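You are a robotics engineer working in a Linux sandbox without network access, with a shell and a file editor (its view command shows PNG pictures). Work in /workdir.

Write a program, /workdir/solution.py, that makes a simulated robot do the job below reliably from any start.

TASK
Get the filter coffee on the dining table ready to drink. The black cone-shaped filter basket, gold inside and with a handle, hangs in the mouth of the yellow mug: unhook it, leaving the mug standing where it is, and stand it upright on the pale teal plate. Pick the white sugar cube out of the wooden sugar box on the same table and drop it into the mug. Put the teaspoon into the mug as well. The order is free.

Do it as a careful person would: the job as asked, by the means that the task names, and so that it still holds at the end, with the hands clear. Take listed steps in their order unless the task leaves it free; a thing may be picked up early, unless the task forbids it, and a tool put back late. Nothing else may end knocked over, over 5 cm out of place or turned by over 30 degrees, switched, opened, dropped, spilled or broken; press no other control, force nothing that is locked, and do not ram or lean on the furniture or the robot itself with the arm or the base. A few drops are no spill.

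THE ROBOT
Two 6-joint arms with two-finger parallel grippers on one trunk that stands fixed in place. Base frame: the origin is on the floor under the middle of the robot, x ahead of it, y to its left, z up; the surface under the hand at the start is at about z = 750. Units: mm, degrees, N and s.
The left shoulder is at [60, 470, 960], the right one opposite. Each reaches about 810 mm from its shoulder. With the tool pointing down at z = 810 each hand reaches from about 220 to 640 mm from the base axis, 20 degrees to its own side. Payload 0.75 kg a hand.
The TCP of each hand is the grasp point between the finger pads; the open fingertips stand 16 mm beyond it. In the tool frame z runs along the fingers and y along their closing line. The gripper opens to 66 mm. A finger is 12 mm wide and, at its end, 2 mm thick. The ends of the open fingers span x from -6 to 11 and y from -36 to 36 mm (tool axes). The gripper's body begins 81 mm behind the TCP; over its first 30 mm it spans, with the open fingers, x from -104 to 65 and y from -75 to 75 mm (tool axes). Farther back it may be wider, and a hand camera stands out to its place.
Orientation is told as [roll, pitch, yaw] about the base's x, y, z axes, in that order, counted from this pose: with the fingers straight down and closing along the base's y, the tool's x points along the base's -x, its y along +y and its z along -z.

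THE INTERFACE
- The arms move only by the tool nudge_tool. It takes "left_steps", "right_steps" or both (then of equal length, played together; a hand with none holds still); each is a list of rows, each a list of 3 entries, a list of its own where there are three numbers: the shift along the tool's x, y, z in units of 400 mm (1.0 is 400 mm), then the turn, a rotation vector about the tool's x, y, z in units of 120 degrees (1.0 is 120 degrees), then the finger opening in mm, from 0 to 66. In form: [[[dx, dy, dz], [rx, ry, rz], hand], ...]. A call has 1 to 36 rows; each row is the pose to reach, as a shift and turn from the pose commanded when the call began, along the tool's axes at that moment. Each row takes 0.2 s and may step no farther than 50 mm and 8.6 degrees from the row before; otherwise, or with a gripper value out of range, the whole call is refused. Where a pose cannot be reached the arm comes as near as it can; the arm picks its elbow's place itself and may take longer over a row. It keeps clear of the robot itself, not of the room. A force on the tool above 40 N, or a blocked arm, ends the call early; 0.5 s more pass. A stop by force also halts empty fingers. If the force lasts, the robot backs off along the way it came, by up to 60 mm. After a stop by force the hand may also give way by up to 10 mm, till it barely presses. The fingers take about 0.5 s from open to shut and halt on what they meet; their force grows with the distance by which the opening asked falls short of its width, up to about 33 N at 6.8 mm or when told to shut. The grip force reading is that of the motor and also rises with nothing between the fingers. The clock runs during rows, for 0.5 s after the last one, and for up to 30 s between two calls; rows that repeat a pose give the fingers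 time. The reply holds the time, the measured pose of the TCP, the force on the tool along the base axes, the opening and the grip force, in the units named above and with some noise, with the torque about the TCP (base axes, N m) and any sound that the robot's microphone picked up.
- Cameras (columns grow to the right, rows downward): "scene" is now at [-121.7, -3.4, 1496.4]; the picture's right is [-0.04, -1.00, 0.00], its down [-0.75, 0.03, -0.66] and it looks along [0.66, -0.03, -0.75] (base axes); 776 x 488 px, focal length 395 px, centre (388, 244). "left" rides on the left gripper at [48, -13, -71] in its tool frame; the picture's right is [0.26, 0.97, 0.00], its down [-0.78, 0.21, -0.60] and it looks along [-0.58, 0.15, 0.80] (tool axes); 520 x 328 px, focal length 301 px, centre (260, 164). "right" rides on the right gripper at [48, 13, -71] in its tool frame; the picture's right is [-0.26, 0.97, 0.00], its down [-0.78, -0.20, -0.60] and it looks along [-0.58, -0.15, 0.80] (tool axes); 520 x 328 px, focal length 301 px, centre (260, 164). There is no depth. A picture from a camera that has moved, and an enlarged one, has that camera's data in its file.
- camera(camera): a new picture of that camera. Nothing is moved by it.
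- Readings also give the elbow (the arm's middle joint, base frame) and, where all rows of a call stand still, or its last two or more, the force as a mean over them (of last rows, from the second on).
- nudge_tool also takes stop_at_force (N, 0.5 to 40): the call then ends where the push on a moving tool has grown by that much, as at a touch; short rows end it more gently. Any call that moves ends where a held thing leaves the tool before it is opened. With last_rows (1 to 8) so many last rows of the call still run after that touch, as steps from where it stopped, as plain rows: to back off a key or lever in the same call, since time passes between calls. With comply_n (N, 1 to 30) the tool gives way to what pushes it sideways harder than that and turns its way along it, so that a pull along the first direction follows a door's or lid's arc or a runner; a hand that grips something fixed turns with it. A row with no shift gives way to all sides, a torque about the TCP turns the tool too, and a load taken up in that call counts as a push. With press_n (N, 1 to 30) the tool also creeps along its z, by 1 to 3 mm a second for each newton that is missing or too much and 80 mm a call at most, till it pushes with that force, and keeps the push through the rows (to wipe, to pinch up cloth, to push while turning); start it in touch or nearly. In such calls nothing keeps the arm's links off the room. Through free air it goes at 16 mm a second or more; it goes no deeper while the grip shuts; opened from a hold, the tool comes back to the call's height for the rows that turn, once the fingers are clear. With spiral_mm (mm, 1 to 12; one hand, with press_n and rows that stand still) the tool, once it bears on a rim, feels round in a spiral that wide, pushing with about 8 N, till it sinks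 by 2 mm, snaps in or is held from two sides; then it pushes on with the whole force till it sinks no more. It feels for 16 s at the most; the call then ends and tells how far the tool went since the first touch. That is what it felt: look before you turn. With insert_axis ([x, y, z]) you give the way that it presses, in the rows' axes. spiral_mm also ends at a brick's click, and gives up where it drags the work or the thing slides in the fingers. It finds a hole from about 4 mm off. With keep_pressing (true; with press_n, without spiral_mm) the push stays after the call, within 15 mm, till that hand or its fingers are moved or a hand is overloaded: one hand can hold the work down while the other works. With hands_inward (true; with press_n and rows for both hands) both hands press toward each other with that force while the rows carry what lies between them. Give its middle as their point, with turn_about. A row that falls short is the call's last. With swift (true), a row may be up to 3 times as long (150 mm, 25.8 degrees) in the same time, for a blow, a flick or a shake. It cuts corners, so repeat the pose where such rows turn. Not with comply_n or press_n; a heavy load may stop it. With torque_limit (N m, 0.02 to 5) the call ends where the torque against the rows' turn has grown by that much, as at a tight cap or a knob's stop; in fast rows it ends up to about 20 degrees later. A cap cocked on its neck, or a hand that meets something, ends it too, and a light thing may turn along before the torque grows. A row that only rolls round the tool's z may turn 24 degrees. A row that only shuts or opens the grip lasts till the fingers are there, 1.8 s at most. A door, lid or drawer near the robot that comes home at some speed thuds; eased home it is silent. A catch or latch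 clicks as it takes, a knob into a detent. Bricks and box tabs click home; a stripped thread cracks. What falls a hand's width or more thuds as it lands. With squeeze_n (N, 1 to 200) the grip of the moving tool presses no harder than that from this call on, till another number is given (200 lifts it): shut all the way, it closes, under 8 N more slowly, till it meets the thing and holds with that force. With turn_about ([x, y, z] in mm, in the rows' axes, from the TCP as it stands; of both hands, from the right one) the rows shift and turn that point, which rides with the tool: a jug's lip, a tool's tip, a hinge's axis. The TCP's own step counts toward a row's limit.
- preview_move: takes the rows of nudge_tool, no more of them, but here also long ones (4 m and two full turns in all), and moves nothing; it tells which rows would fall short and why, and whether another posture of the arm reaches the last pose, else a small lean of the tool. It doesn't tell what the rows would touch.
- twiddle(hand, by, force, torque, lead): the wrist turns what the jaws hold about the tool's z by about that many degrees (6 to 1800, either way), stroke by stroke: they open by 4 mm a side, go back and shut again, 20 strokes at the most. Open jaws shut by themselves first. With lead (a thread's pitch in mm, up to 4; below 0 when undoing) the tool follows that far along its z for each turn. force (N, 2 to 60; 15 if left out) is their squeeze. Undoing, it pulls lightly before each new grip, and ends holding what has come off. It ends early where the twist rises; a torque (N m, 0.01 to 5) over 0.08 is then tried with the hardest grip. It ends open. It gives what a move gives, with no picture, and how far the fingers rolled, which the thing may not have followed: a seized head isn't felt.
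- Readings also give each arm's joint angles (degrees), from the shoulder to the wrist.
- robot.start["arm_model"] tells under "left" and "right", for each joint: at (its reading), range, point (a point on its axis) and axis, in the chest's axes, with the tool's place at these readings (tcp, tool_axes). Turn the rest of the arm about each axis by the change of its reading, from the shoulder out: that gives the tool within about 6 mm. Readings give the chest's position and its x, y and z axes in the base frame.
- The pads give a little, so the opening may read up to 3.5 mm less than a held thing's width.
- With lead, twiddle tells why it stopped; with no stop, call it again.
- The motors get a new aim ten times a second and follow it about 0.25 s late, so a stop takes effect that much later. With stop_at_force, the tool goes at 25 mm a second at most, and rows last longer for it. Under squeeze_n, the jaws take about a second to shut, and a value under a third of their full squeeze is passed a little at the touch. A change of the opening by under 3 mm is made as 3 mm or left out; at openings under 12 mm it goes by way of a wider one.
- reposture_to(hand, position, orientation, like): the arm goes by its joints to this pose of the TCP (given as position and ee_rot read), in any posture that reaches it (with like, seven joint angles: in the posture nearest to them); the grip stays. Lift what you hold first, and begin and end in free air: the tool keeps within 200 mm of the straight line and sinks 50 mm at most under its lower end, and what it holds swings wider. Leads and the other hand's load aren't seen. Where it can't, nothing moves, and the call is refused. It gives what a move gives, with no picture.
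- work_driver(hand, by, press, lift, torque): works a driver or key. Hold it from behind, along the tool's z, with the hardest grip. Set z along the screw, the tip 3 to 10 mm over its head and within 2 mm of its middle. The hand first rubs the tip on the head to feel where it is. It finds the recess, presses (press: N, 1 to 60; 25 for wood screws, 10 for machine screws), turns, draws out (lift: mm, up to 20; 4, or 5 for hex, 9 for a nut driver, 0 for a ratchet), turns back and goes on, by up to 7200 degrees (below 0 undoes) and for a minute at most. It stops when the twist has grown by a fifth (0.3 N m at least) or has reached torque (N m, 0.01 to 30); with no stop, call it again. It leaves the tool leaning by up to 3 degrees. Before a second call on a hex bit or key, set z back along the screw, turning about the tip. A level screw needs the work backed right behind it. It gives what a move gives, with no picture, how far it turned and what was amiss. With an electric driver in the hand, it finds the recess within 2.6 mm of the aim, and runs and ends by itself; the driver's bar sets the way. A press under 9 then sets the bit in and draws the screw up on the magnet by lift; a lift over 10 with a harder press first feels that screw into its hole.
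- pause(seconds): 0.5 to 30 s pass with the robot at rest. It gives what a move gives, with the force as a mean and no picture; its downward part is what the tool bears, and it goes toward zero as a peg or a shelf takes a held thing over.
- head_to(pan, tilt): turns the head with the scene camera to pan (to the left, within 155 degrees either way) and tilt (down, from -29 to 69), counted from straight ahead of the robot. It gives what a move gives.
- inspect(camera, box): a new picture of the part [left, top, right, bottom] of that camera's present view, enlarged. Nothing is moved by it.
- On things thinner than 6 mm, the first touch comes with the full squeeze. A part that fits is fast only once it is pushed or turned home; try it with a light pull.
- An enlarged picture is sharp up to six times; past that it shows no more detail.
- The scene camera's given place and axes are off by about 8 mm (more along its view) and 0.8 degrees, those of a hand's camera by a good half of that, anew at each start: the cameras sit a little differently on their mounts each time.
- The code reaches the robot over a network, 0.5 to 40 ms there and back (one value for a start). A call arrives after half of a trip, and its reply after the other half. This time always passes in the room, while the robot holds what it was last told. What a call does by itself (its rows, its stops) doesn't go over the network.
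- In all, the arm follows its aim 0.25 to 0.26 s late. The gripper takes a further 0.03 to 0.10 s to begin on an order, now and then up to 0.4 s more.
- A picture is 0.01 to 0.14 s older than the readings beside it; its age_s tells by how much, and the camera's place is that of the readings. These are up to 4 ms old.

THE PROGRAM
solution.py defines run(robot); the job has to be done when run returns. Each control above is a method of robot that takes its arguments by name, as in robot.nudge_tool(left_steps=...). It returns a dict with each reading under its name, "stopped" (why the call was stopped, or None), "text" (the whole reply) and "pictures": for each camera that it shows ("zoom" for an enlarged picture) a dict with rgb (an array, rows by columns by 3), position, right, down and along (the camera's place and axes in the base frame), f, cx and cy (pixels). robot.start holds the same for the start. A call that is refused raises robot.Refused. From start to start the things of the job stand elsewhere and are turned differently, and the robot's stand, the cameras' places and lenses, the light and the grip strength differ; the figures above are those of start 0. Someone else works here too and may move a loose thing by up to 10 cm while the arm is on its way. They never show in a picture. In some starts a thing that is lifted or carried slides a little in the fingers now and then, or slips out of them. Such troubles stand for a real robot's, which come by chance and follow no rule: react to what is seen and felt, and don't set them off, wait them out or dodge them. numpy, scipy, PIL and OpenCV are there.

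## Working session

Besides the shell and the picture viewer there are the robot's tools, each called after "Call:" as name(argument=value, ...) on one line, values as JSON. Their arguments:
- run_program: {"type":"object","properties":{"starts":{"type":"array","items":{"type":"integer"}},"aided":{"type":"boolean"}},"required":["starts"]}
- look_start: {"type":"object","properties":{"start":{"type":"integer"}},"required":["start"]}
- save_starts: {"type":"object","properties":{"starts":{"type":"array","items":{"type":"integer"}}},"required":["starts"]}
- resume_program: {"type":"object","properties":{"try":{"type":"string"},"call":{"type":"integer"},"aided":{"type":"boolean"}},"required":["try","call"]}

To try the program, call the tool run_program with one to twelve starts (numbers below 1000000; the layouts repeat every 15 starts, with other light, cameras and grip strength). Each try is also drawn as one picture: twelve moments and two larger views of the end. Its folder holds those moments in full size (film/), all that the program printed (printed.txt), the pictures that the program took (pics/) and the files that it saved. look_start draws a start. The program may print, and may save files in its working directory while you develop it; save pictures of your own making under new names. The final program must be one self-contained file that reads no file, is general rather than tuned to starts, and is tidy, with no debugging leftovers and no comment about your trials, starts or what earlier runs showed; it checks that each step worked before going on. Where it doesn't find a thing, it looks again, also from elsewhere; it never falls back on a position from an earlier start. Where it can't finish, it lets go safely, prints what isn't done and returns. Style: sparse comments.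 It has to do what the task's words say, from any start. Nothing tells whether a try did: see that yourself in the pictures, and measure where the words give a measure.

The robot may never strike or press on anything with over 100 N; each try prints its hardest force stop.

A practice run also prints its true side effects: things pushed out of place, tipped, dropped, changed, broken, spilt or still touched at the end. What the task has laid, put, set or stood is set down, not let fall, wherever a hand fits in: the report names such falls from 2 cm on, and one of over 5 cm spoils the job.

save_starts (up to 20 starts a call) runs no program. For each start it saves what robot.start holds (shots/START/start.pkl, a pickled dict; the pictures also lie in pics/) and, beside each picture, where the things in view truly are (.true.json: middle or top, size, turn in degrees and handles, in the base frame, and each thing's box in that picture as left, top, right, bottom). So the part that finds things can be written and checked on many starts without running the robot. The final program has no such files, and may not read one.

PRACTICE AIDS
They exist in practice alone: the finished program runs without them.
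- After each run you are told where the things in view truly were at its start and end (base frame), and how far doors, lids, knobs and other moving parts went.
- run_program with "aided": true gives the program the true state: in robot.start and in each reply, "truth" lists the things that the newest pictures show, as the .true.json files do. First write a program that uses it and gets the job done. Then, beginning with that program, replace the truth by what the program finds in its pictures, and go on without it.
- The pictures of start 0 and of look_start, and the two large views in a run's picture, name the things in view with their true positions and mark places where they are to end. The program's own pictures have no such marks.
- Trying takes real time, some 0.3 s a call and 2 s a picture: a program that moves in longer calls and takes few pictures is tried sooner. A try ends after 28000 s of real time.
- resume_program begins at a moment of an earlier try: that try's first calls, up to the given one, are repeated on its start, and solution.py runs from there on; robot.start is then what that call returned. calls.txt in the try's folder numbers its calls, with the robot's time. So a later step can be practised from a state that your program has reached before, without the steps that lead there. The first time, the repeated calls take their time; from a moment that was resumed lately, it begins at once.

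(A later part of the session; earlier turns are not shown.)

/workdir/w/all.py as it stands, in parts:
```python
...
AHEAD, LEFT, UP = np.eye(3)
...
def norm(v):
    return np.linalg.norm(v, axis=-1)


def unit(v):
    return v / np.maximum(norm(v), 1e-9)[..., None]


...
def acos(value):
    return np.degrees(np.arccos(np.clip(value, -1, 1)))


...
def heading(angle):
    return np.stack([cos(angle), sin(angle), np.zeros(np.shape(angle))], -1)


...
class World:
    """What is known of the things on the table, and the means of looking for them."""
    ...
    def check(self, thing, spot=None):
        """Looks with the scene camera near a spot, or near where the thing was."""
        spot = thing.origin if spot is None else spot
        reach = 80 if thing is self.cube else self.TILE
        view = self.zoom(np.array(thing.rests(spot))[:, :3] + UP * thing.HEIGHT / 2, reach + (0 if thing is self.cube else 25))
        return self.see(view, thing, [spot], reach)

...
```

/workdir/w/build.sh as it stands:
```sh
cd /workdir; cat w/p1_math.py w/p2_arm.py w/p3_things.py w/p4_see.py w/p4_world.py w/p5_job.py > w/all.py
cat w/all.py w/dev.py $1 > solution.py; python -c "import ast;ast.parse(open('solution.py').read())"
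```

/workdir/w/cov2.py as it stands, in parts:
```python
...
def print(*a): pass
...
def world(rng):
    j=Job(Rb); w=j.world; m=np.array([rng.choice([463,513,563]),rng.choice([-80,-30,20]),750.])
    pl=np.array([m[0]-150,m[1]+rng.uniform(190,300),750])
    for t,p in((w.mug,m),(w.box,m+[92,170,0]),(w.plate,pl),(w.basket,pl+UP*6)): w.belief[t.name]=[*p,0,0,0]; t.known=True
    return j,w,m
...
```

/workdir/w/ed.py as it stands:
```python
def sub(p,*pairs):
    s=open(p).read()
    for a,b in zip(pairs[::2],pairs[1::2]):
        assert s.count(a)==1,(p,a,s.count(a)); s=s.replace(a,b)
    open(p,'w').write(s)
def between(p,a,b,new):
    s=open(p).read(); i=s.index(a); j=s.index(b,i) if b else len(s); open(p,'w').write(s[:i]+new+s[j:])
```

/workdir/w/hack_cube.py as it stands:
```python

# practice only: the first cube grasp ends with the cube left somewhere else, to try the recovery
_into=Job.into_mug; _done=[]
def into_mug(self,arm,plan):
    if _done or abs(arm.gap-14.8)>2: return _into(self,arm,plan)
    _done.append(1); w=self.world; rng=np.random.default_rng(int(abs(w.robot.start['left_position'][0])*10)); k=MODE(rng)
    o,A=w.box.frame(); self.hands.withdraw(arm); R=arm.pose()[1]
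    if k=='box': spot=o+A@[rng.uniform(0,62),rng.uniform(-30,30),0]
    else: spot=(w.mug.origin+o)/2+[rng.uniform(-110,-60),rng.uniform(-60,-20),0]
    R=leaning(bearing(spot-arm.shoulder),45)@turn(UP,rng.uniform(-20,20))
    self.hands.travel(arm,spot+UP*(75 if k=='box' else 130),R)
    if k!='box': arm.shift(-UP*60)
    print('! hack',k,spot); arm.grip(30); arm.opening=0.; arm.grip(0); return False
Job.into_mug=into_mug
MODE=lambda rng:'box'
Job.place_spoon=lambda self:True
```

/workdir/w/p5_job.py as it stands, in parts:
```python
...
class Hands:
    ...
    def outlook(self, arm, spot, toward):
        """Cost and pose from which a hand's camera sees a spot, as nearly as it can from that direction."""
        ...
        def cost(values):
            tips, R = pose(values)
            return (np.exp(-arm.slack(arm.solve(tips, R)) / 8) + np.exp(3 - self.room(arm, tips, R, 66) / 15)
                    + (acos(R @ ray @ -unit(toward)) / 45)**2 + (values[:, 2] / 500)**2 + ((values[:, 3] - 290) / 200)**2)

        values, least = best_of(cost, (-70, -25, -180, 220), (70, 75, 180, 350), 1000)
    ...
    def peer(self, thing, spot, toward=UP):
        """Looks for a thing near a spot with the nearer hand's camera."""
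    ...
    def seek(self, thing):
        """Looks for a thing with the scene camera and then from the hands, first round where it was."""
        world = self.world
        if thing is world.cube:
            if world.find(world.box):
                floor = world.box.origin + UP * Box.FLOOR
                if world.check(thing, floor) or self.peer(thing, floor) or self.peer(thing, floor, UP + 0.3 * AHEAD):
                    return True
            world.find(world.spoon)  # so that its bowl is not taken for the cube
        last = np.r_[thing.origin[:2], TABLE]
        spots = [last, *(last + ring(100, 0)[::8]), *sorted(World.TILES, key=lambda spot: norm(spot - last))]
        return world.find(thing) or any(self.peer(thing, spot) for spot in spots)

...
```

```bash
cd /workdir; cat > /tmp/e.py <<'EOF'
import sys; sys.path.insert(0,'w')
from ed import *
sub('w/p5_job.py','''                if world.check(thing, floor) or self.peer(thing, floor) or self.peer(thing, floor, UP + 0.3 * AHEAD):
''','''                slants = UP + 0.3 * heading([45, -45, 135])
                if world.check(thing, floor) or any(self.peer(thing, floor, toward) for toward in slants):
''','''                    + (acos(R @ ray @ -unit(toward)) / 45)**2 + (values[:, 2] / 500)**2 + ((values[:, 3] - 290) / 200)**2)
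''','''                    + acos(R @ ray @ -unit(toward)) / 40 + norm((values[:, 2:] - [0, 290]) / [500, 200])**2)
''')
EOF
python /tmp/e.py; sh w/build.sh w/hack_cube.py; cat > /tmp/c.py <<'EOF'
import sys
exec(open('w/cov2.py').read().split("if __name__")[0])
rng=np.random.default_rng(1); t0=time.time()
for mx,my in((563,20),(563,-30),(463,-80)):
    j,w,m=world(rng); m=np.array([mx,my,750.]); pl=m+[-150,240,0]
    for t,p in((w.mug,m),(w.box,m+[92,170,0]),(w.plate,pl),(w.basket,pl+UP*6)): w.belief[t.name]=[*p,0,0,0]
    a=j.arms[0]
    for tw in UP+0.3*heading([45,-45,135]):
        c,tip,R=j.hands.outlook(a,w.box.origin,tw); eye=tip+R@w.cameras[a].seat; builtins.print(mx,my,round(c,2),tw,(eye-w.box.origin)/(eye[2]-750),eye[2]-750)
    builtins.print([round(j.hands.outlook(min(j.arms,key=lambda a:norm(a.shoulder-s)),s,UP)[0],2) for s in World.TILES])
    builtins.print([round(j.hands.outlook(a,t.origin+UP*20,UP+0.6*unit((a.shoulder-t.origin)*[1,1,0]))[0],2) for a in j.arms for t in (w.mug,w.box,w.plate)])
EOF
python /tmp/c.py
```

```text
563 20 0.45 [0.21 0.21 1.  ] [0.04 0.3  1.  ] 271.7523429562025
563 20 0.66 [ 0.21 -0.21  1.  ] [-0.12 -0.07  1.  ] 276.2025459985007
563 20 0.1 [-0.21  0.21  1.  ] [-0.21  0.21  1.  ] 284.9874321790687
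[np.float64(0.01), np.float64(0.03), np.float64(0.03), np.float64(0.03), np.float64(0.04), np.float64(0.12), np.float64(0.13), np.float64(0.07), np.float64(0.36), np.float64(0.63), np.float64(0.63), np.float64(0.36)]
[np.float64(0.05), np.float64(0.04), np.float64(0.03), np.float64(0.06), np.float64(0.39), np.float64(0.14)]
563 -30 0.5 [0.21 0.21 1.  ] [0.01 0.32 1.  ] 270.31288391643886
563 -30 0.75 [ 0.21 -0.21  1.  ] [-0.17 -0.01  1.  ] 282.6296786754649
563 -30 0.11 [-0.21  0.21  1.  ] [-0.21  0.21  1.  ] 291.7138106076022
[np.float64(0.01), np.float64(0.03), np.float64(0.03), np.float64(0.02), np.float64(0.04), np.float64(0.13), np.float64(0.13), np.float64(0.06), np.float64(0.36), np.float64(0.64), np.float64(0.62), np.float64(0.36)]
[np.float64(0.07), np.float64(0.06), np.float64(0.02), np.float64(0.05), np.float64(0.23), np.float64(0.1)]
463 -80 0.24 [0.21 0.21 1.  ] [0.17 0.24 1.  ] 269.1102370628139
463 -80 0.57 [ 0.21 -0.21  1.  ] [-0.04 -0.05  1.  ] 273.78657366480877
463 -80 0.08 [-0.21  0.21  1.  ] [-0.21  0.21  1.  ] 281.86123216600004
[np.float64(0.01), np.float64(0.03), np.float64(0.05), np.float64(0.02), np.float64(0.04), np.float64(0.14), np.float64(0.12), np.float64(0.04), np.float64(0.36), np.float64(0.63), np.float64(0.63), np.float64(0.36)]
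[np.float64(0.06), np.float64(0.02), np.float64(0.03), np.float64(0.01), np.float64(0.12), np.float64(0.06)]
```

```bash
cd /workdir; sed -i "s/spot=o+A@\[rng.uniform(0,62),rng.uniform(-30,30),0\]/spot=o+A@([rng.uniform(0,62),rng.uniform(-30,30),0] if abs(w.mug.origin[1]-20)<9 and w.mug.origin[0]>540 else [rng.uniform(-75,-20),rng.uniform(-25,35),0])/; s/75 if k=='box'/(75 if spot[0]>o[0] else 105) if k=='box'/" w/hack_cube.py; sh w/build.sh w/hack_cube.py
```

```text
(no output)
```

Call:
run_program(starts=[101,10,25,0,1,2,3,6], aided=true)

```text
start 101: the program ran to its end; ended at 143 s after 98 calls; force stops 0; side effects: none; picture: runs/024_start101/film.png
truly, at the start (base frame, mm): filter basket middle [574.0, 20.0, 882.0], turned 0.0 degrees; teal plate middle [426.0, 305.0, 758.0], turned -89.0 degrees; sugar cube middle [640.0, 190.0, 762.0], turned 0.0 degrees; yellow mug middle [575.0, 20.0, 796.0], turned 0.0 degrees; teaspoon middle [490.0, -130.0, 753.0], turned 90.0 degrees
truly, at the end (base frame, mm): filter basket middle [430.0, 319.0, 796.0], turned 60.0 degrees; teal plate middle [426.0, 305.0, 758.0], turned -89.0 degrees; sugar cube middle [569.0, 39.0, 764.0], turned -123.0 degrees; yellow mug middle [575.0, 20.0, 796.0], turned 0.0 degrees; teaspoon middle [490.0, -130.0, 753.0], turned 90.0 degrees
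! hack box [670.3 161.7 749.7]
Done.
cpu 16

start 10: the program ran to its end; ended at 120 s after 90 calls; force stops 0; side effects: none; picture: runs/024_start10/film.png
truly, at the start (base frame, mm): filter basket middle [574.0, -30.0, 882.0], turned 0.0 degrees; teal plate middle [418.0, 157.0, 758.0], turned -87.0 degrees; sugar cube middle [640.0, 140.0, 762.0], turned 0.0 degrees; yellow mug middle [575.0, -30.0, 796.0], turned 0.0 degrees; teaspoon middle [490.0, -180.0, 753.0], turned 90.0 degrees
truly, at the end (base frame, mm): filter basket middle [432.0, 169.0, 796.0], turned 43.0 degrees; teal plate middle [418.0, 157.0, 758.0], turned -87.0 degrees; sugar cube middle [567.0, -50.0, 768.0], turned 54.0 degrees; yellow mug middle [575.0, -29.0, 796.0], turned 1.0 degrees; teaspoon middle [490.0, -180.0, 753.0], turned 90.0 degrees
! hack box [580.2 170.7 750.4]
  #65 !! None ['heard: thud']
Done.
cpu 14

start 25: the program ran to its end; ended at 218 s after 145 calls; force stops 0; side effects: none; picture: runs/024_start25/film.png
truly, at the start (base frame, mm): filter basket middle [574.0, -30.0, 882.0], turned 0.0 degrees; teal plate middle [418.0, 157.0, 758.0], turned -87.0 degrees; sugar cube middle [640.0, 140.0, 762.0], turned 0.0 degrees; yellow mug middle [575.0, -30.0, 796.0], turned 0.0 degrees; teaspoon middle [490.0, -180.0, 753.0], turned 90.0 degrees
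truly, at the end (base frame, mm): filter basket middle [429.0, 144.0, 796.0], turned -51.0 degrees; teal plate middle [418.0, 157.0, 758.0], turned -87.0 degrees; sugar cube middle [582.0, -22.0, 764.0], turned 165.0 degrees; yellow mug middle [575.0, -30.0, 796.0], turned 0.0 degrees; teaspoon middle [490.0, -180.0, 753.0], turned 90.0 degrees
! hack box [582.5 123.9 750.4]
Done.
cpu 23

start 0: the program ran to its end; ended at 122 s after 92 calls; force stops 0; side effects: none; picture: runs/024_start0/film.png
truly, at the start (base frame, mm): filter basket middle [474.0, -30.0, 882.0], turned 0.0 degrees; teal plate middle [328.0, 269.0, 758.0], turned -30.0 degrees; sugar cube middle [540.0, 140.0, 762.0], turned 0.0 degrees; yellow mug middle [475.0, -30.0, 796.0], turned 0.0 degrees; teaspoon middle [390.0, -180.0, 753.0], turned 90.0 degrees; wooden sugar box middle [555.0, 140.0, 777.0], turned 0.0 degrees
truly, at the end (base frame, mm): filter basket middle [338.0, 286.0, 796.0], turned 67.0 degrees; teal plate middle [328.0, 269.0, 758.0], turned -30.0 degrees; yellow mug middle [475.0, -30.0, 796.0], turned 0.0 degrees; teaspoon middle [390.0, -180.0, 753.0], turned 90.0 degrees
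! hack box [516.5 120.1 750.1]
Done.
cpu 14

start 1: the program ran to its end; ended at 115 s after 88 calls; force stops 0; side effects: none; picture: runs/024_start1/film.png
truly, at the start (base frame, mm): filter basket middle [524.0, -30.0, 882.0], turned 0.0 degrees; teal plate middle [399.0, 262.0, 758.0], turned 176.0 degrees; sugar cube middle [590.0, 140.0, 762.0], turned 0.0 degrees; yellow mug middle [525.0, -30.0, 796.0], turned 0.0 degrees; teaspoon middle [440.0, -180.0, 753.0], turned 90.0 degrees; wooden sugar box middle [605.0, 140.0, 777.0], turned 0.0 degrees
truly, at the end (base frame, mm): filter basket middle [409.0, 276.0, 796.0], turned 62.0 degrees; teal plate middle [399.0, 262.0, 758.0], turned 176.0 degrees; sugar cube middle [493.0, -45.0, 764.0], turned 168.0 degrees; yellow mug middle [525.0, -30.0, 796.0], turned 0.0 degrees; teaspoon middle [440.0, -180.0, 753.0], turned 90.0 degrees
! hack box [580.6 160.8 749.9]
Done.
cpu 14

start 2: the program ran to its end; ended at 134 s after 99 calls; force stops 0; side effects: none; picture: runs/024_start2/film.png
truly, at the start (base frame, mm): filter basket middle [524.0, -30.0, 882.0], turned 0.0 degrees; teal plate middle [350.0, 278.0, 758.0], turned -105.0 degrees; sugar cube middle [590.0, 140.0, 762.0], turned 0.0 degrees; yellow mug middle [525.0, -30.0, 796.0], turned 0.0 degrees; teaspoon middle [440.0, -180.0, 753.0], turned 90.0 degrees; wooden sugar box middle [605.0, 140.0, 777.0], turned 0.0 degrees
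truly, at the end (base frame, mm): filter basket middle [355.0, 289.0, 796.0], turned 60.0 degrees; teal plate middle [350.0, 278.0, 758.0], turned -105.0 degrees; sugar cube middle [526.0, -14.0, 762.0], turned -44.0 degrees; yellow mug middle [525.0, -30.0, 796.0], turned 0.0 degrees; teaspoon middle [440.0, -180.0, 753.0], turned 90.0 degrees
! hack box [547.7 153.6 750.3]
  #67 !! None ['heard: thud']
Done.
cpu 16

start 3: the program ran to its end; ended at 114 s after 88 calls; force stops 0; side effects: none; picture: runs/024_start3/film.png
truly, at the start (base frame, mm): filter basket middle [524.0, 20.0, 882.0], turned 0.0 degrees; teal plate middle [340.0, 212.0, 758.0], turned 174.0 degrees; sugar cube middle [590.0, 190.0, 762.0], turned 0.0 degrees; yellow mug middle [525.0, 20.0, 796.0], turned 0.0 degrees; teaspoon middle [440.0, -130.0, 753.0], turned 90.0 degrees; wooden sugar box middle [605.0, 190.0, 777.0], turned 0.0 degrees
truly, at the end (base frame, mm): filter basket middle [354.0, 202.0, 796.0], turned -32.0 degrees; teal plate middle [340.0, 212.0, 758.0], turned 174.0 degrees; yellow mug middle [525.0, 20.0, 796.0], turned 0.0 degrees; teaspoon middle [440.0, -130.0, 753.0], turned 90.0 degrees
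! hack box [577.4 213.1 750. ]
  #63 !! None ['heard: thud']
Done.
cpu 14

start 6: the program ran to its end; ended at 116 s after 89 calls; force stops 0; side effects: none; picture: runs/024_start6/film.png
truly, at the start (base frame, mm): filter basket middle [474.0, -80.0, 882.0], turned 0.0 degrees; teal plate middle [313.0, 134.0, 758.0], turned -30.0 degrees; sugar cube middle [540.0, 90.0, 762.0], turned 0.0 degrees; yellow mug middle [475.0, -80.0, 796.0], turned 0.0 degrees; teaspoon middle [390.0, -230.0, 753.0], turned 90.0 degrees; wooden sugar box middle [555.0, 90.0, 777.0], turned 0.0 degrees
truly, at the end (base frame, mm): filter basket middle [325.0, 157.0, 796.0], turned 58.0 degrees; teal plate middle [313.0, 134.0, 758.0], turned -30.0 degrees; yellow mug middle [475.0, -80.0, 796.0], turned 0.0 degrees; teaspoon middle [390.0, -230.0, 753.0], turned 90.0 degrees
! hack box [519.6  84.5 750.1]
Done.
cpu 14
```

```bash
cd /workdir; sed -n '/hack box/,$p' runs/024_start25/trace.txt | cut -c1-190 | grep -v "mug ok\|plate ok\|inspect\|camera" | head -130
```

```text
! hack box [582.5 123.9 750.4]
  #66 t83.2 l 2 [573.5 115.1 854.3] [-8.3, -44.9, -22.4] F [14.1, -9.3, -6.4] gap 30.0 grip into_mug move_cube
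      * sugar cube [604.0, 105.0, 764.0] yaw 49.0 tilt 90 [756.0, 772.0]
  #67 t84.3 l 2 [574.2 116.2 854.2] [-8.5, -45.1, -21.6] F [15.6, -9.4, -5.8] gap 0.0 grip into_mug move_cube
  #68 t85.4 l 2 [573.8 115.6 854.5] [-8.3, -45.2, -22.1] F [8.8, -6.9, -7.3] gap 29.0 grip let_go move_cube
  #69 t87.4 l 7 [537.1 140.2 902.6] [-8.5, -45.2, -22.1] F [12.7, -10.7, -5.5] gap 29.0 follow glide shift
  #70 t90.9 l 15 [ 331.3  404.  1077. ] [1.6, -1.3, -0.8] F [8.9, -3.0, 0.7] gap 29.0 follow travel park
     SEE 72 scene box ok sc 0.56 seen 1.00 bo 0.99 sur -1 [654.3 139.3 749.9  -0.    0.5  -0.4] [ 0.2  6.7 -8.8  0.7  0.2  0.8]
     SEE 73 scene cube NO sc 0.03 seen 0.08 bo 0.75 sur 0 [607.2 106.6 755.9  -0.   -0.  -39.8] [ 0.2  6.7 -8.8  0.7  0.2  0.8]
overlook left 0.5129376593736448 [641.4 209.6 935.6] [ -18.7   37.3  -42.1  -19.3   61.4 -146. ]
  #74 t97.3 l 26 [637.  207.1 935.5] [4.6, 29.7, 134.1] F [-22.1, 8.2, -3.4] gap 66.0 follow travel overlook
     SEE 75 left box ok sc 0.34 seen 0.68 bo 0.98 sur 3 [655.3 139.9 749.6   0.    0.4  -0.4] [ 3.3 -0.8 -1.1 -2.5  1.  -0.2]
     SEE 76 left cube ok sc 0.37 seen 1.00 bo 0.78 sur 0 [603.9 105.3 755.9   0.1  -0.  -38.6] [ 3.3 -0.5 -0.4 -2.5  1.1 -0.2]
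  #77 t103.6 l 26 [ 327.9  403.2 1078.8] [1.2, -1.5, -0.6] F [8.6, -2.6, 2.9] gap 66.0 follow travel park
cube plan left 1.3782840367360987 [-30.   19.9 -20.4  26.9   0.2   3.4   6.9]
cube plan right 170175.9606262522 [-15.4   1.4   1.3  32.1  -3.8  -4.1   8. ]
  #78 t109.2 l 16 [569.1 156.5 840.7] [-19.4, -19.4, -24.7] F [-16.7, 7.0, 2.4] gap 27.1 follow travel close_in
  #79 t110.8 l 5 [593.4 128.3 808.1] [-18.8, -19.8, -25.1] F [-21.9, 11.5, 2.1] gap 27.1 follow glide steer
     SEE 80 left cube ok sc 0.37 seen 0.95 bo 0.90 sur 8 [604.4 105.5 755.9   0.1  -0.  -41.2] [-0.1  1.  -0.3 -2.4  0.8 -0.2]
  #81 t112.2 l 4 [602.  114.2 780.5] [-18.9, -19.4, -27.4] F [-24.0, 12.8, 2.1] gap 27.1 follow glide steer
  #82 t113.4 l 3 [607.3 104.  765.9] [-19.0, -19.9, -27.6] F [-25.8, 13.4, 6.6] gap 27.1 follow glide steer
      * sugar cube [607.0, 102.0, 764.0] yaw 49.0 tilt 90 [756.0, 772.0]
  #83 t114.3 l 2 [606.8 102.2 765.1] [-19.5, -20.0, -27.4] F [13.5, -5.4, 10.2] gap 27.4 follow glide steer
  #84 t116.3 l 7 [595.9 133.2 813.5] [-19.1, -19.1, -27.6] F [25.0, -12.3, -6.7] gap 27.1 follow glide shift
      * sugar cube [606.0, 103.0, 764.0] yaw 52.0 tilt 90 [756.0, 772.0]
  #85 t117.8 l 5 [594.6 134.2 856.2] [-19.1, -18.8, -27.9] F [0.2, -0.7, -7.3] gap 27.1 follow glide shift
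  #86 t121.8 l 17 [ 331.9  402.3 1079.8] [1.4, -1.4, -0.9] F [12.1, -4.1, 5.1] gap 27.1 follow travel park
     SEE 88 scene box ok sc 0.55 seen 1.00 bo 0.99 sur 0 [654.5 139.7 749.6   0.1   0.5  -0.5] [ 0.2  5.7 -9.6  0.9  0.1  0.8]
     SEE 89 scene cube NO sc 0.00 seen 0.19 bo 0.00 sur 0 [610.  104.2 755.6   0.    0.  -52.6] [ 0.2  5.7 -9.6  0.9  0.1  0.8]
overlook left 0.5215375681772365 [641.2 210.9 932.5] [ -18.4   36.9  -42.1  -20.2   61.1 -145.8]
  #90 t128.2 l 26 [638.1 207.3 932.1] [5.5, 29.9, 135.0] F [-16.8, 5.8, -0.3] gap 66.0 follow travel overlook
     SEE 91 left box ok sc 0.34 seen 0.68 bo 0.98 sur 1 [654.6 140.1 749.6   0.1   0.5  -0.4] [ 2.  -0.6 -0.8 -2.3  0.7 -0.3]
     SEE 92 left cube ok sc 0.37 seen 1.00 bo 0.74 sur 15 [605.6 104.1 755.9   0.2  -0.  -38.6] [ 2.1 -0.3 -0.3 -2.3  0.8 -0.2]
  #93 t134.5 l 26 [ 329.5  402.7 1080.2] [1.0, -1.3, -0.6] F [11.2, -4.4, 4.4] gap 66.0 follow travel park
cube plan left 1.5565223168695184 [-42.5  24.1 -19.4  28.8   0.    4.4   7.3]
cube plan right 169551.68712976322 [-14.8   1.4   1.1  31.8  -3.7  -4.3   8. ]
  #94 t140.2 l 16 [578.2 162.1 836.9] [-19.1, -22.8, -36.1] F [-17.9, 7.9, 3.7] gap 29.0 follow travel close_in
     SEE 95 left cube ok sc 0.42 seen 0.98 bo 0.94 sur 4 [605.9 104.  755.9   0.2  -0.  -38.8] [-0.3  0.8 -0.2 -2.2  0.7 -0.3]
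  #96 t141.9 l 5 [603.8 129.8 807.6] [-18.5, -23.0, -36.3] F [-20.1, 9.9, 2.3] gap 29.0 follow glide steer
     SEE 97 left cube ok sc 0.42 seen 1.00 bo 0.91 sur 2 [605.8 103.5 755.8   0.2  -0.  -38.9] [-0.3  1.6  0.6 -2.2  0.7 -0.2]
  #98 t143.3 l 4 [604.3 115.  778.3] [-18.5, -22.9, -36.3] F [-22.3, 10.9, 4.2] gap 29.0 follow glide steer
     SEE 99 left cube ok sc 0.34 seen 0.77 bo 0.89 sur 6 [605.8 102.9 755.8   0.2  -0.  -38.9] [-0.4  1.9  0.5 -2.3  0.6 -0. ]
  #100 t144.6 l 3 [609.3  99.3 765.5] [-18.4, -23.5, -36.7] F [-20.9, 10.6, 6.2] gap 29.0 follow glide steer
      * sugar cube [608.0, 100.0, 764.0] yaw 55.0 tilt 90 [756.0, 773.0]
      * wooden sugar box [655.0, 138.0, 777.0] yaw 0.0 tilt 0 [750.0, 805.0]
  #101 t145.5 l 2 [609.7  98.6 764.5] [-18.9, -23.6, -35.7] F [21.4, -8.5, 9.5] gap 29.7 follow glide steer
  #102 t147.5 l 7 [599.5 134.3 810.8] [-18.5, -22.4, -36.3] F [25.9, -12.8, -6.4] gap 29.0 follow glide shift
  #103 t149.0 l 5 [598.9 135.5 854.4] [-18.5, -22.3, -36.4] F [-0.9, -0.5, -7.7] gap 29.0 follow glide shift
  #104 t153.0 l 17 [ 332.1  399.7 1077.7] [1.2, -1.3, -0.7] F [11.1, -4.2, 4.8] gap 29.0 follow travel park
     SEE 106 scene box ok sc 0.55 seen 1.00 bo 0.99 sur 7 [654.  138.2 749.5   0.1   0.5  -0.6] [ 0.4  5.6 -9.8  0.9  0.1  0.7]
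     SEE 107 scene cube NO sc 0.03 seen 0.20 bo 0.32 sur 0 [609.3 104.6 755.5  -0.   -0.  -57.1] [ 0.4  5.6 -9.8  0.9  0.1  0.7]
overlook left 0.5256481029689242 [641.7 215.1 936.5] [ -17.6   37.   -42.   -21.7   61.7 -146. ]
  #108 t159.4 l 26 [638.4 212.5 934.2] [7.4, 30.2, 136.7] F [-22.0, 7.4, -2.3] gap 66.0 follow travel overlook
     SEE 109 left box ok sc 0.34 seen 0.69 bo 0.97 sur 1 [653.9 138.4 749.5   0.1   0.5  -0.5] [ 1.8 -0.4  0.5 -2.3  0.5 -0.1]
     SEE 110 left cube ok sc 0.36 seen 1.00 bo 0.79 sur 7 [606.5 100.9 755.8   0.2  -0.  -37.9] [ 1.8 -0.3  0.9 -2.2  0.6 -0.2]
  #111 t165.7 l 26 [ 330.2  403.4 1078.6] [1.3, -1.0, -0.2] F [12.2, -2.3, 5.6] gap 66.0 follow travel park
cube plan left 1.8673869690377765 [-21.2  24.5 -22.7  26.5   0.9   4.9   7.5]
cube plan right 168684.31629046315 [-16.6   1.3   1.2  31.7  -3.9  -4.3   8. ]
  #112 t171.4 l 16 [559.6 151.5 835.8] [-23.2, -23.1, -13.2] F [-13.9, 7.1, 3.2] gap 26.1 follow travel close_in
  #113 t172.9 l 5 [591.5 127.3 808.2] [-22.5, -23.8, -13.7] F [-16.8, 8.5, 3.2] gap 26.1 follow glide steer
  #114 t174.2 l 4 [599.7 111.3 776.3] [-22.5, -23.4, -13.9] F [-17.0, 10.3, 5.1] gap 26.1 follow glide steer
  #115 t175.2 l 2 [597.8 111.9 772.6] [-22.4, -23.3, -13.5] F [20.7, -11.2, -7.6] gap 26.1 follow glide steer
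  #116 t176.1 l 2 [598.6 111.6 778.5] [-22.4, -23.7, -13.6] F [20.4, -11.0, -8.6] gap 26.1 follow glide steer
  #117 t177.3 l 3 [604.8 104.1 765.4] [-22.7, -23.9, -13.3] F [-11.0, 7.4, 7.5] gap 26.1 follow glide steer
      * sugar cube [610.0, 97.0, 764.0] yaw 52.0 tilt 90 [756.0, 772.0]
      * wooden sugar box [653.0, 136.0, 777.0] yaw 0.0 tilt 0 [750.0, 805.0]
  #118 t178.2 l 2 [606.4 101.6 764.3] [-22.9, -23.7, -13.4] F [-19.0, 11.6, 8.6] gap 26.1 follow glide steer
      * sugar cube [613.0, 94.0, 764.0] yaw 53.0 tilt 90 [756.0, 772.0]
      * wooden sugar box [655.0, 134.0, 777.0] yaw 1.0 tilt 0 [750.0, 805.0]
  #119 t179.2 l 2 [607.2 100.9 764.4] [-23.1, -24.0, -13.2] F [-5.1, 6.0, 11.0] gap 26.4 follow glide steer
  #120 t180.1 l 2 [607.2 100.7 764.4] [-23.1, -24.1, -13.0] F [4.1, 0.8, 12.0] gap 26.7 follow glide steer
  #121 t181.2 l 2 [603.7 101.  758.6] [-22.6, -23.6, -13.5] F [8.6, -2.3, 9.1] gap 0.0 grip take move_cube
      * sugar cube [664.0, 116.0, 764.0] yaw 82.0 tilt 90 [756.0, 772.0]
      * wooden sugar box [651.0, 131.0, 777.0] yaw 2.0 tilt 0 [750.0, 805.0]
  #122 t182.4 l 2 [603.   95.9 763.5] [-23.0, -23.9, -13.3] F [6.5, -3.1, 11.2] gap 33.7 grip take move_cube
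      * sugar cube [665.0, 120.0, 764.0] yaw 82.0 tilt 90 [756.0, 772.0]
      * wooden sugar box [652.0, 135.0, 777.0] yaw 2.0 tilt 0 [750.0, 805.0]
  #123 t184.5 l 8 [584.6 132.  810.3] [-21.8, -23.3, -14.2] F [19.5, -10.7, -7.7] gap 35.0 follow glide shift
      * sugar cube [661.0, 124.0, 764.0] yaw 80.0 tilt 90 [756.0, 772.0]
      * wooden sugar box [648.0, 141.0, 777.0] yaw 0.0 tilt 0 [750.0, 805.0]
  #124 t186.1 l 5 [584.  133.1 854.3] [-21.6, -23.2, -14.5] F [1.2, -1.3, -8.5] gap 35.0 follow glide shift
  #125 t189.8 l 16 [ 330.5  401.4 1077.7] [1.2, -1.0, -0.8] F [11.2, -3.3, 3.9] gap 35.0 follow travel park
     SEE 127 scene box ok sc 0.52 seen 0.95 bo 0.99 sur 35 [647.6 140.4 749.5  -0.    0.2  -0.2] [  0.    5.  -10.4   0.9   0.1   0.8]
     SEE 128 scene cube ok sc 0.36 seen 1.00 bo 0.81 sur 2201 [662.3 124.5 755.5   0.2  -0.   -7.9] [ -0.1   5.  -10.5   0.9   0.1   0.8]
cube plan left 0.43847561368443927 [-19.4  31.4  -3.9  27.7   0.9   0.1   4.4]
cube plan right 204172.08618878943 [272.2  -0.3   1.2  28.7   3.1  -5.    8. ]
  #129 t195.9 l 17 [598.8 143.8 834.2] [-2.9, -32.4, -19.5] F [-9.7, 6.8, 3.7] gap 28.1 follow travel close_in
     SEE 130 left cube ok sc 0.46 seen 1.00 bo 0.89 sur 4 [662.5 124.3 755.5   0.2  -0.  -10.6] [ 0.3  2.5 -0.7 -2.4  0.8 -0.2]
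  #131 t197.6 l 5 [635.9 129.9 808.6] [-2.1, -32.1, -22.6] F [-20.4, 11.1, 2.4] gap 28.1 follow glide steer
     SEE 132 left cube ok sc 0.47 seen 1.00 bo 0.95 sur 1 [662.3 124.6 755.5   0.2  -0.  -11.1] [ 0.7  1.7 -0.2 -2.3  1.  -0.2]
  #133 t199.1 l 4 [650.1 120.8 779.4] [-2.0, -32.6, -23.2] F [-24.0, 13.2, 4.2] gap 28.1 follow glide steer
     SEE 134 left cube ok sc 0.40 seen 1.00 bo 0.93 sur 1 [662.2 124.3 755.5   0.2  -0.  -11.7] [ 1.1  1.8 -0.8 -2.3  0.9 -0.2]
  #135 t200.5 l 3 [659.3 116.5 762.4] [-1.8, -32.5, -24.0] F [-24.9, 15.1, 3.4] gap 28.1 follow glide steer
  #136 t201.7 l 2 [659.7 116.3 762.3] [-1.6, -32.4, -24.4] F [-24.4, 15.1, 4.6] gap 14.9 grip take move_cube
      * sugar cube [658.0, 126.0, 767.0] yaw 67.0 tilt 90 [759.0, 775.0]
  #137 t204.0 l 9 [626.7 134.5 816.8] [-1.7, -32.0, -24.3] F [23.4, -12.9, -4.7] gap 14.9 follow glide shift
      * sugar cube [625.0, 145.0, 821.0] yaw 67.0 tilt 90 [813.0, 829.0]
  #138 t205.6 l 5 [625.3 135.1 861.4] [-1.8, -31.9, -24.2] F [-0.8, -1.4, -8.5] gap 14.9 follow glide shift
      * sugar cube [623.0, 144.0, 866.0] yaw 67.0 tilt 91 [857.0, 874.0]
mug plan left 0.030441947869953995 [560.5 -29.7 845.7] [-41.   24.1 -40.3 -28.2  34.5  43.8]
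  #139 t208.5 l 12 [556.3 -35.8 892. ] [3.6, -44.5, -68.3] F [-19.2, 16.6, 0.7] gap 14.9 follow travel into_mug
      * sugar cube [559.0, -23.0, 897.0] yaw 26.0 tilt 76 [888.0, 907.0]
  #141 t210.6 l 6 [554.6 -36.4 847.8] [3.5, -44.8, -68.4] F [-9.8, 8.0, 3.8] gap 14.9 follow glide steer
      * sugar cube [558.0, -24.0, 853.0] yaw 26.0 tilt 76 [844.0, 863.0]
  #142 t211.7 l 2 [554.7 -36.9 845.4] [3.6, -44.9, -68.5] F [6.2, -4.0, 3.9] gap 30.0 grip let_go move_cube
      * sugar cube [582.0, -22.0, 764.0] yaw 170.0 tilt 90 [756.0, 772.0]
  #143 t213.7 l 7 [534.1   5.2 890.1] [3.1, -44.6, -68.4] F [17.9, -15.1, -3.7] gap 30.0 follow glide shift
      * sugar cube [582.0, -22.0, 764.0] yaw 165.0 tilt 90 [756.0, 772.0]
  #144 t217.8 l 18 [ 332.1  400.3 1080.1] [1.3, -1.5, -1.0] F [11.7, -4.2, 4.2] gap 30.0 follow travel park
     SEE 145 scene cube NO sc 0.06 seen 0.55 bo 0.47 sur 0 [550.6 -59.1 750.7  -0.    0.   -6.9] [  0.1   5.8 -10.1   0.9   0.1   0.7]
Done.
cpu 23
```

```bash
cd /workdir; ls; ls w; cat w/build.sh; wc -l w/p*.py
```

```text
pics
runs
shots
solution.py
start0
w
a.png
all.py
b.png
base.py
build.sh
cov2.py
cov3.py
cov4.py
cover.py
dev.py
e1.py
e2.py
e3.py
e4.py
ed.py
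errs.pkl
fake.py
fing.py
fing2.py
fing3.py
fitbox.py
hack_cube.py
hack_slip.py
hd.py
hd2.py
hd3.py
lag.py
logs.py
m0.png
m1.png
m2.png
m3.png
mont.py
old
p1_math.py
p2_arm.py
p3_things.py
p4_see.py
p4_stub.py
p4_world.py
p5_job.py
poses.pkl
replay.py
replay2.py
rows.pkl
shape.py
stat.py
t1.py
t10.py
t11.py
t12.py
t13.py
t14.py
t15.py
t16.py
t17.py
t18.py
t1b.py
t2.py
t3.py
t4.py
t5.py
t6.py
t7.py
t8.py
t9.py
vis.py
cd /workdir; cat w/p1_math.py w/p2_arm.py w/p3_things.py w/p4_see.py w/p4_world.py w/p5_job.py > w/all.py
cat w/all.py w/dev.py $1 > solution.py; python -c "import ast;ast.parse(open('solution.py').read())"
  138 w/p1_math.py
  146 w/p2_arm.py
  187 w/p3_things.py
  170 w/p4_see.py
   38 w/p4_stub.py
  164 w/p4_world.py
  456 w/p5_job.py
 1299 total
```

```bash
cd /workdir; cat w/p1_math.py w/p2_arm.py
```

```text
"""Lifts the filter basket off the mug onto the plate, then puts sugar cube and teaspoon into the mug.

Lengths are in mm, angles in degrees, places in the base frame.
"""
import contextlib
import itertools

import cv2
import numpy as np
from scipy.spatial.transform import Rotation

AHEAD, LEFT, UP = np.eye(3)
TABLE = 750.0
DOWNWARD = np.diag([-1.0, 1.0, -1.0])
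TIP = np.array([2.7, 0.0, 16.0])  # middle of the fingertips, from the TCP


def norm(v):
    return np.linalg.norm(v, axis=-1)


def unit(v):
    return v / np.maximum(norm(v), 1e-9)[..., None]


def sin(angle):
    return np.sin(np.radians(angle))


def cos(angle):
    return np.cos(np.radians(angle))


def atan(y, x):
    return np.degrees(np.arctan2(y, x))


def acos(value):
    return np.degrees(np.arccos(np.clip(value, -1, 1)))


def wrap(angle, period=360):
    return (angle + period / 2) % period - period / 2


def heading(angle):
    return np.stack([cos(angle), sin(angle), np.zeros(np.shape(angle))], -1)


def bearing(v):
    return atan(v[..., 1], v[..., 0])


def turn(axis, angle=1.0):
    vector = np.asarray(angle, float)[..., None] * axis
    return Rotation.from_rotvec(vector.reshape(-1, 3), degrees=True).as_matrix().reshape(vector.shape + (3,))


def turn_vector(R):
    return Rotation.from_matrix(R).as_rotvec(degrees=True)


def leaning(yaw, tilt):
    """Tool axes with the fingers leaning from straight down toward the heading yaw."""
    return turn(UP, yaw) @ turn(-LEFT, tilt) @ DOWNWARD


def combinations(*choices):
    return np.array(list(itertools.product(*choices)), float).T


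def level_grid(xs, ys, height=0.0):
    return np.stack(np.meshgrid(xs, ys, [height]), -1)[:, :, 0]


def line(start, end, step, swing=7.0):
    """Places and axes along the straight way from one pose to another, without the first."""
    (p0, R0), (p1, R1) = start, end
    whole = turn_vector(R1 @ R0.T)
    count = int(max(1, np.ceil(norm(p1 - p0) / step), np.ceil(norm(whole) / swing)))
    share = np.arange(1, count + 1) / count
    return p0 + share[:, None] * (p1 - p0), turn(whole, share) @ R0


def best_of(cost, low, high, count=2500):
    """Random search for the values within bounds that cost least; gives them and their cost."""
    chance, low, high = np.random.default_rng(0), np.array(low, float), np.array(high, float)
    trials = chance.uniform(low, high, (count, len(low)))
    for spread in (0.12, 0.08, 0.04, 0.02, 0.01, 0.005):
        best = trials[np.argsort(cost(trials))[:25]]
        trials = np.r_[best, chance.normal(best.repeat(20, 0), spread * (high - low)).clip(low, high)]
    costs = cost(trials)
    return trials[costs.argmin()], costs.min()


class Belief:
    """Joint Gaussian estimate of the places of the things and the errors of arms and cameras."""

    def __init__(self):
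        self.mean, self.cov, self.part = np.zeros(0), np.zeros((0, 0)), {}

    def __getitem__(self, name):
        return self.mean[self.part[name]]

    def __setitem__(self, name, value):
        self.mean[self.part[name]] = value

    def add(self, name, spread):
        self.part[name] = len(self.mean) + np.arange(len(spread))
        self.mean, self.cov = np.pad(self.mean, (0, len(spread))), np.pad(self.cov, (0, len(spread)))
        self.loosen(name, spread)

    def loosen(self, name, spread):
        self.cov[self.part[name], self.part[name]] += np.square(spread)

    def restart(self, name, value, spread):
        self[name], self.cov[self.part[name]], self.cov[:, self.part[name]] = value, 0, 0
        self.loosen(name, spread)

    def state(self):
        return self.mean.copy(), self.cov.copy()

    def linearise(self, measure, names):
        value = measure()
        slopes = np.zeros((len(value), len(self.mean)))
        for i in np.concatenate([self.part[name] for name in names]):
            self.mean[i] += 0.01
            slopes[:, i] = (measure() - value) / 0.01
            self.mean[i] -= 0.01
        return value, slopes

    def update(self, prior, misfits, names):
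        """One step of an iterated Kalman update, for misfits in units of their noise."""
        (mean, cov), (value, slopes) = prior, self.linearise(misfits, names)
        self.cov = np.linalg.solve(np.eye(len(mean)) + cov @ slopes.T @ slopes, cov)
        self.mean = mean + self.cov @ slopes.T @ (slopes @ (self.mean - mean) - value)


class Arm:
    """Moves the middle of the fingertips to true poses, allowing for wrong readings and joint friction."""

    UPPER, FORE = 305.9, 300.0
    FROM_WRIST = TIP + [0, 0, 200]
    PLAY = np.array([0.14, 0, 0.4, 0.1, 0.15, 0.1])
    FLANGE = np.array([[0.0, 0, 1], [0, 1, 0], [-1, 0, 0]])

    def __init__(self, robot, side, belief):
        self.robot, self.side, self.belief = robot, side, belief
        self.sign = 1 if side == "left" else -1
        self.shoulder = np.array([60.0, 470.0 * self.sign, 960.0])
        belief.add(side, [2, 2, 2, 3, 2, 3])  # shift of the tips, offsets of the wrist's joints
        self.note(robot.start)
        self.aim, self.sense, self.adrift = self.read, np.zeros(6), False
        self.opening = min(66.0, self.gap)

    def note(self, reply):
        R = Rotation.from_euler("xyz", reply[self.side + "_ee_rot"], degrees=True).as_matrix() @ DOWNWARD
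        self.read = reply[self.side + "_position"] + R @ TIP, R
        self.angles = self.joints(*self.read)
        self.gap, self.reply = reply[self.side + "_finger_gap"], reply

    def joints(self, tip, R):
        wrist = tip - R @ self.FROM_WRIST - self.shoulder
        stretch, swing = norm(wrist), bearing(wrist)
        lift = 90 - acos(wrist[..., 2] / stretch)
        lift += acos((self.UPPER**2 + stretch**2 - self.FORE**2) / (2 * self.UPPER * stretch))
        elbow = -acos((stretch**2 - self.UPPER**2 - self.FORE**2) / (2 * self.UPPER * self.FORE))
        hand = turn(LEFT, lift + elbow) @ turn(UP, -swing) @ R @ self.FLANGE.T
        return np.stack([swing, lift, elbow, atan(hand[..., 1, 0], -hand[..., 2, 0]), acos(hand[..., 0, 0]),
                         atan(hand[..., 0, 1], hand[..., 0, 2])], -1)

    def forward(self, angles):
        swing, lift, elbow, twist, bend, roll = np.moveaxis(angles, -1, 0)
        upper = turn(UP, swing) @ turn(-LEFT, lift)
        fore = upper @ turn(-LEFT, elbow)
        R = fore @ turn(AHEAD, twist) @ turn(LEFT, bend) @ turn(AHEAD, roll) @ self.FLANGE
        return self.shoulder + self.UPPER * upper[..., 0] + self.FORE * fore[..., 0] + R @ self.FROM_WRIST, R

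    def errors(self):
        """Shift of the arm and offsets of its joints. The readings allow for part of what the wrist's offsets do."""
        *shift, twist, bend, roll = self.belief[self.side]
        return shift + np.array([3.5 * bend, -twist, 0]), np.array([-0.3 * twist, 0, 0, twist, bend, roll])

    def pose(self, angles=None):
        """True place of the fingertips and true tool axes at these readings of the joints."""
        shift, offsets = self.errors()
        tip, R = self.forward((self.angles if angles is None else angles) + offsets)
        return tip + shift, R

    def solve(self, tip, R):
        """Readings of the joints at a true pose."""
        shift, offsets = self.errors()
        return self.joints(tip - shift, R) - offsets

    @staticmethod
    def slack(angles):
        """How far the joints are inside their useful ranges; negative outside."""
        swing, lift, elbow, twist, bend, roll = np.moveaxis(angles, -1, 0)
        return np.min([150 - abs(swing), 8 * (lift - 9), 125 - lift, -20 - elbow, 148 + elbow, 105 - abs(twist),
                       bend - 12, 120 - bend, 168 - abs(roll)], 0)

    def command(self, poses, **options):
        """Runs through poses as they are given; tells whether the arm ran to the end."""
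        stations = [self.aim] + list(poses)
        fine = [pose for a, b in zip(stations, stations[1:]) for pose in zip(*line(a, b, 44, 8))]
        for first in range(0, len(fine), 36):
            part, (tip0, R0) = fine[first:first + 36], self.aim
            rows = [[((R0.T @ (tip - R @ TIP - tip0) + TIP) / 400).tolist(), (turn_vector(R0.T @ R) / 120).tolist(),
                     self.opening] for tip, R in part]
            reply = self.robot.nudge_tool(**{self.side + "_steps": rows}, **options)
            before, self.aim = self.read[0], part[-1]
            self.note(reply)
            self.belief.loosen(self.side, np.sqrt(norm(self.read[0] - before) / 100) * np.repeat([0.7, 0.08], 3))
            if reply["stopped"] or "out of reach" in reply["text"]:
                self.aim, self.sense, self.adrift = self.read, np.zeros(6), True
                return False
        return True

    def realign(self):
        """After a move that ended early, makes sure that the commanded pose is the present one."""
        if self.adrift:
            place, angles, like = (self.reply[self.side + key] for key in ("_position", "_ee_rot", "_joint angles"))
            self.aim, self.sense, self.adrift = self.read, np.zeros(6), False
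            with contextlib.suppress(self.robot.Refused):
                self.note(self.robot.reposture_to(hand=self.side, position=place, orientation=angles, like=like))

    def follow(self, path):
        """Runs through rows of joint angles, leading each joint by the play that its friction leaves."""
        lead, rows = self.joints(*self.aim) - self.angles, []
        for before, angles in zip([self.angles, *path], path):
            sense = np.where(abs(angles - before) > 0.07, np.sign(angles - before), self.sense)
            lead = lead + self.PLAY * (sense - self.sense) / 2
            lever = (self.UPPER * cos(angles[1]) + self.FORE * cos(angles[1] + angles[2])) / 560
            lifting = 0.3 + 1.6 * lever**2
            if norm(angles - self.angles) > 30:
                lead = np.r_[0, lifting if sense[1] > 0 else -0.1, np.zeros(4)] + self.PLAY * sense / 2
            elif sense[1] != self.sense[1]:
                lead[1] = lifting if sense[1] > 0 else -0.1
            self.sense = sense
            rows.append(angles + lead)
        return self.command(zip(*self.forward(np.array(rows + rows[-1:]))))

    def glide(self, *stations, step=20):
        """Goes through true poses in straight lines."""
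        stations = (self.pose(),) + stations
        return self.follow(np.concatenate([self.solve(*line(a, b, step)) for a, b in zip(stations, stations[1:])]))

    def shift(self, by, step=12):
        tip, R = self.pose()
        return self.glide((tip + by, R), step=step)

    def steer(self, tip, R, within=1.5, step=15):
        """Goes to a pose in a straight line and corrects what is missing; fails if something holds the hand up."""
        for attempt in range(4):
            miss = tip - self.pose()[0]
            if norm(miss) < within:
                break
            if attempt > 1 and miss[2] < -4 or not self.glide((tip, R), step=step):
                return False
        return True

    def touch_down(self, lowest, step=2.5):
        """Sinks in short steps, to that height at the most, until it bears on something; then eases off."""
        stalls = 0
        seq = []  # DEV
        while stalls < 2 and (height := self.pose()[0][2]) > lowest:
            if not self.shift(-step * UP):
                return False
            stalls = stalls + 1 if height - self.pose()[0][2] < 0.35 * step else 0
            seq.append(height - self.pose()[0][2])  # DEV
        print("touch", sys._getframe(1).f_code.co_name, round(self.pose()[0][2] - lowest, 1), np.array(seq))  # DEV
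        return stalls == 2 and self.command([(self.aim[0] + UP * 1.6 * step, self.aim[1])])

    def grip(self, opening):
        self.opening = float(opening)
        if not self.command([self.aim] * 2):
            self.command([self.aim] * 2)
        return self.gap

    @property
    def holding(self):
        return self.opening == 0 and self.gap > 1.2
```

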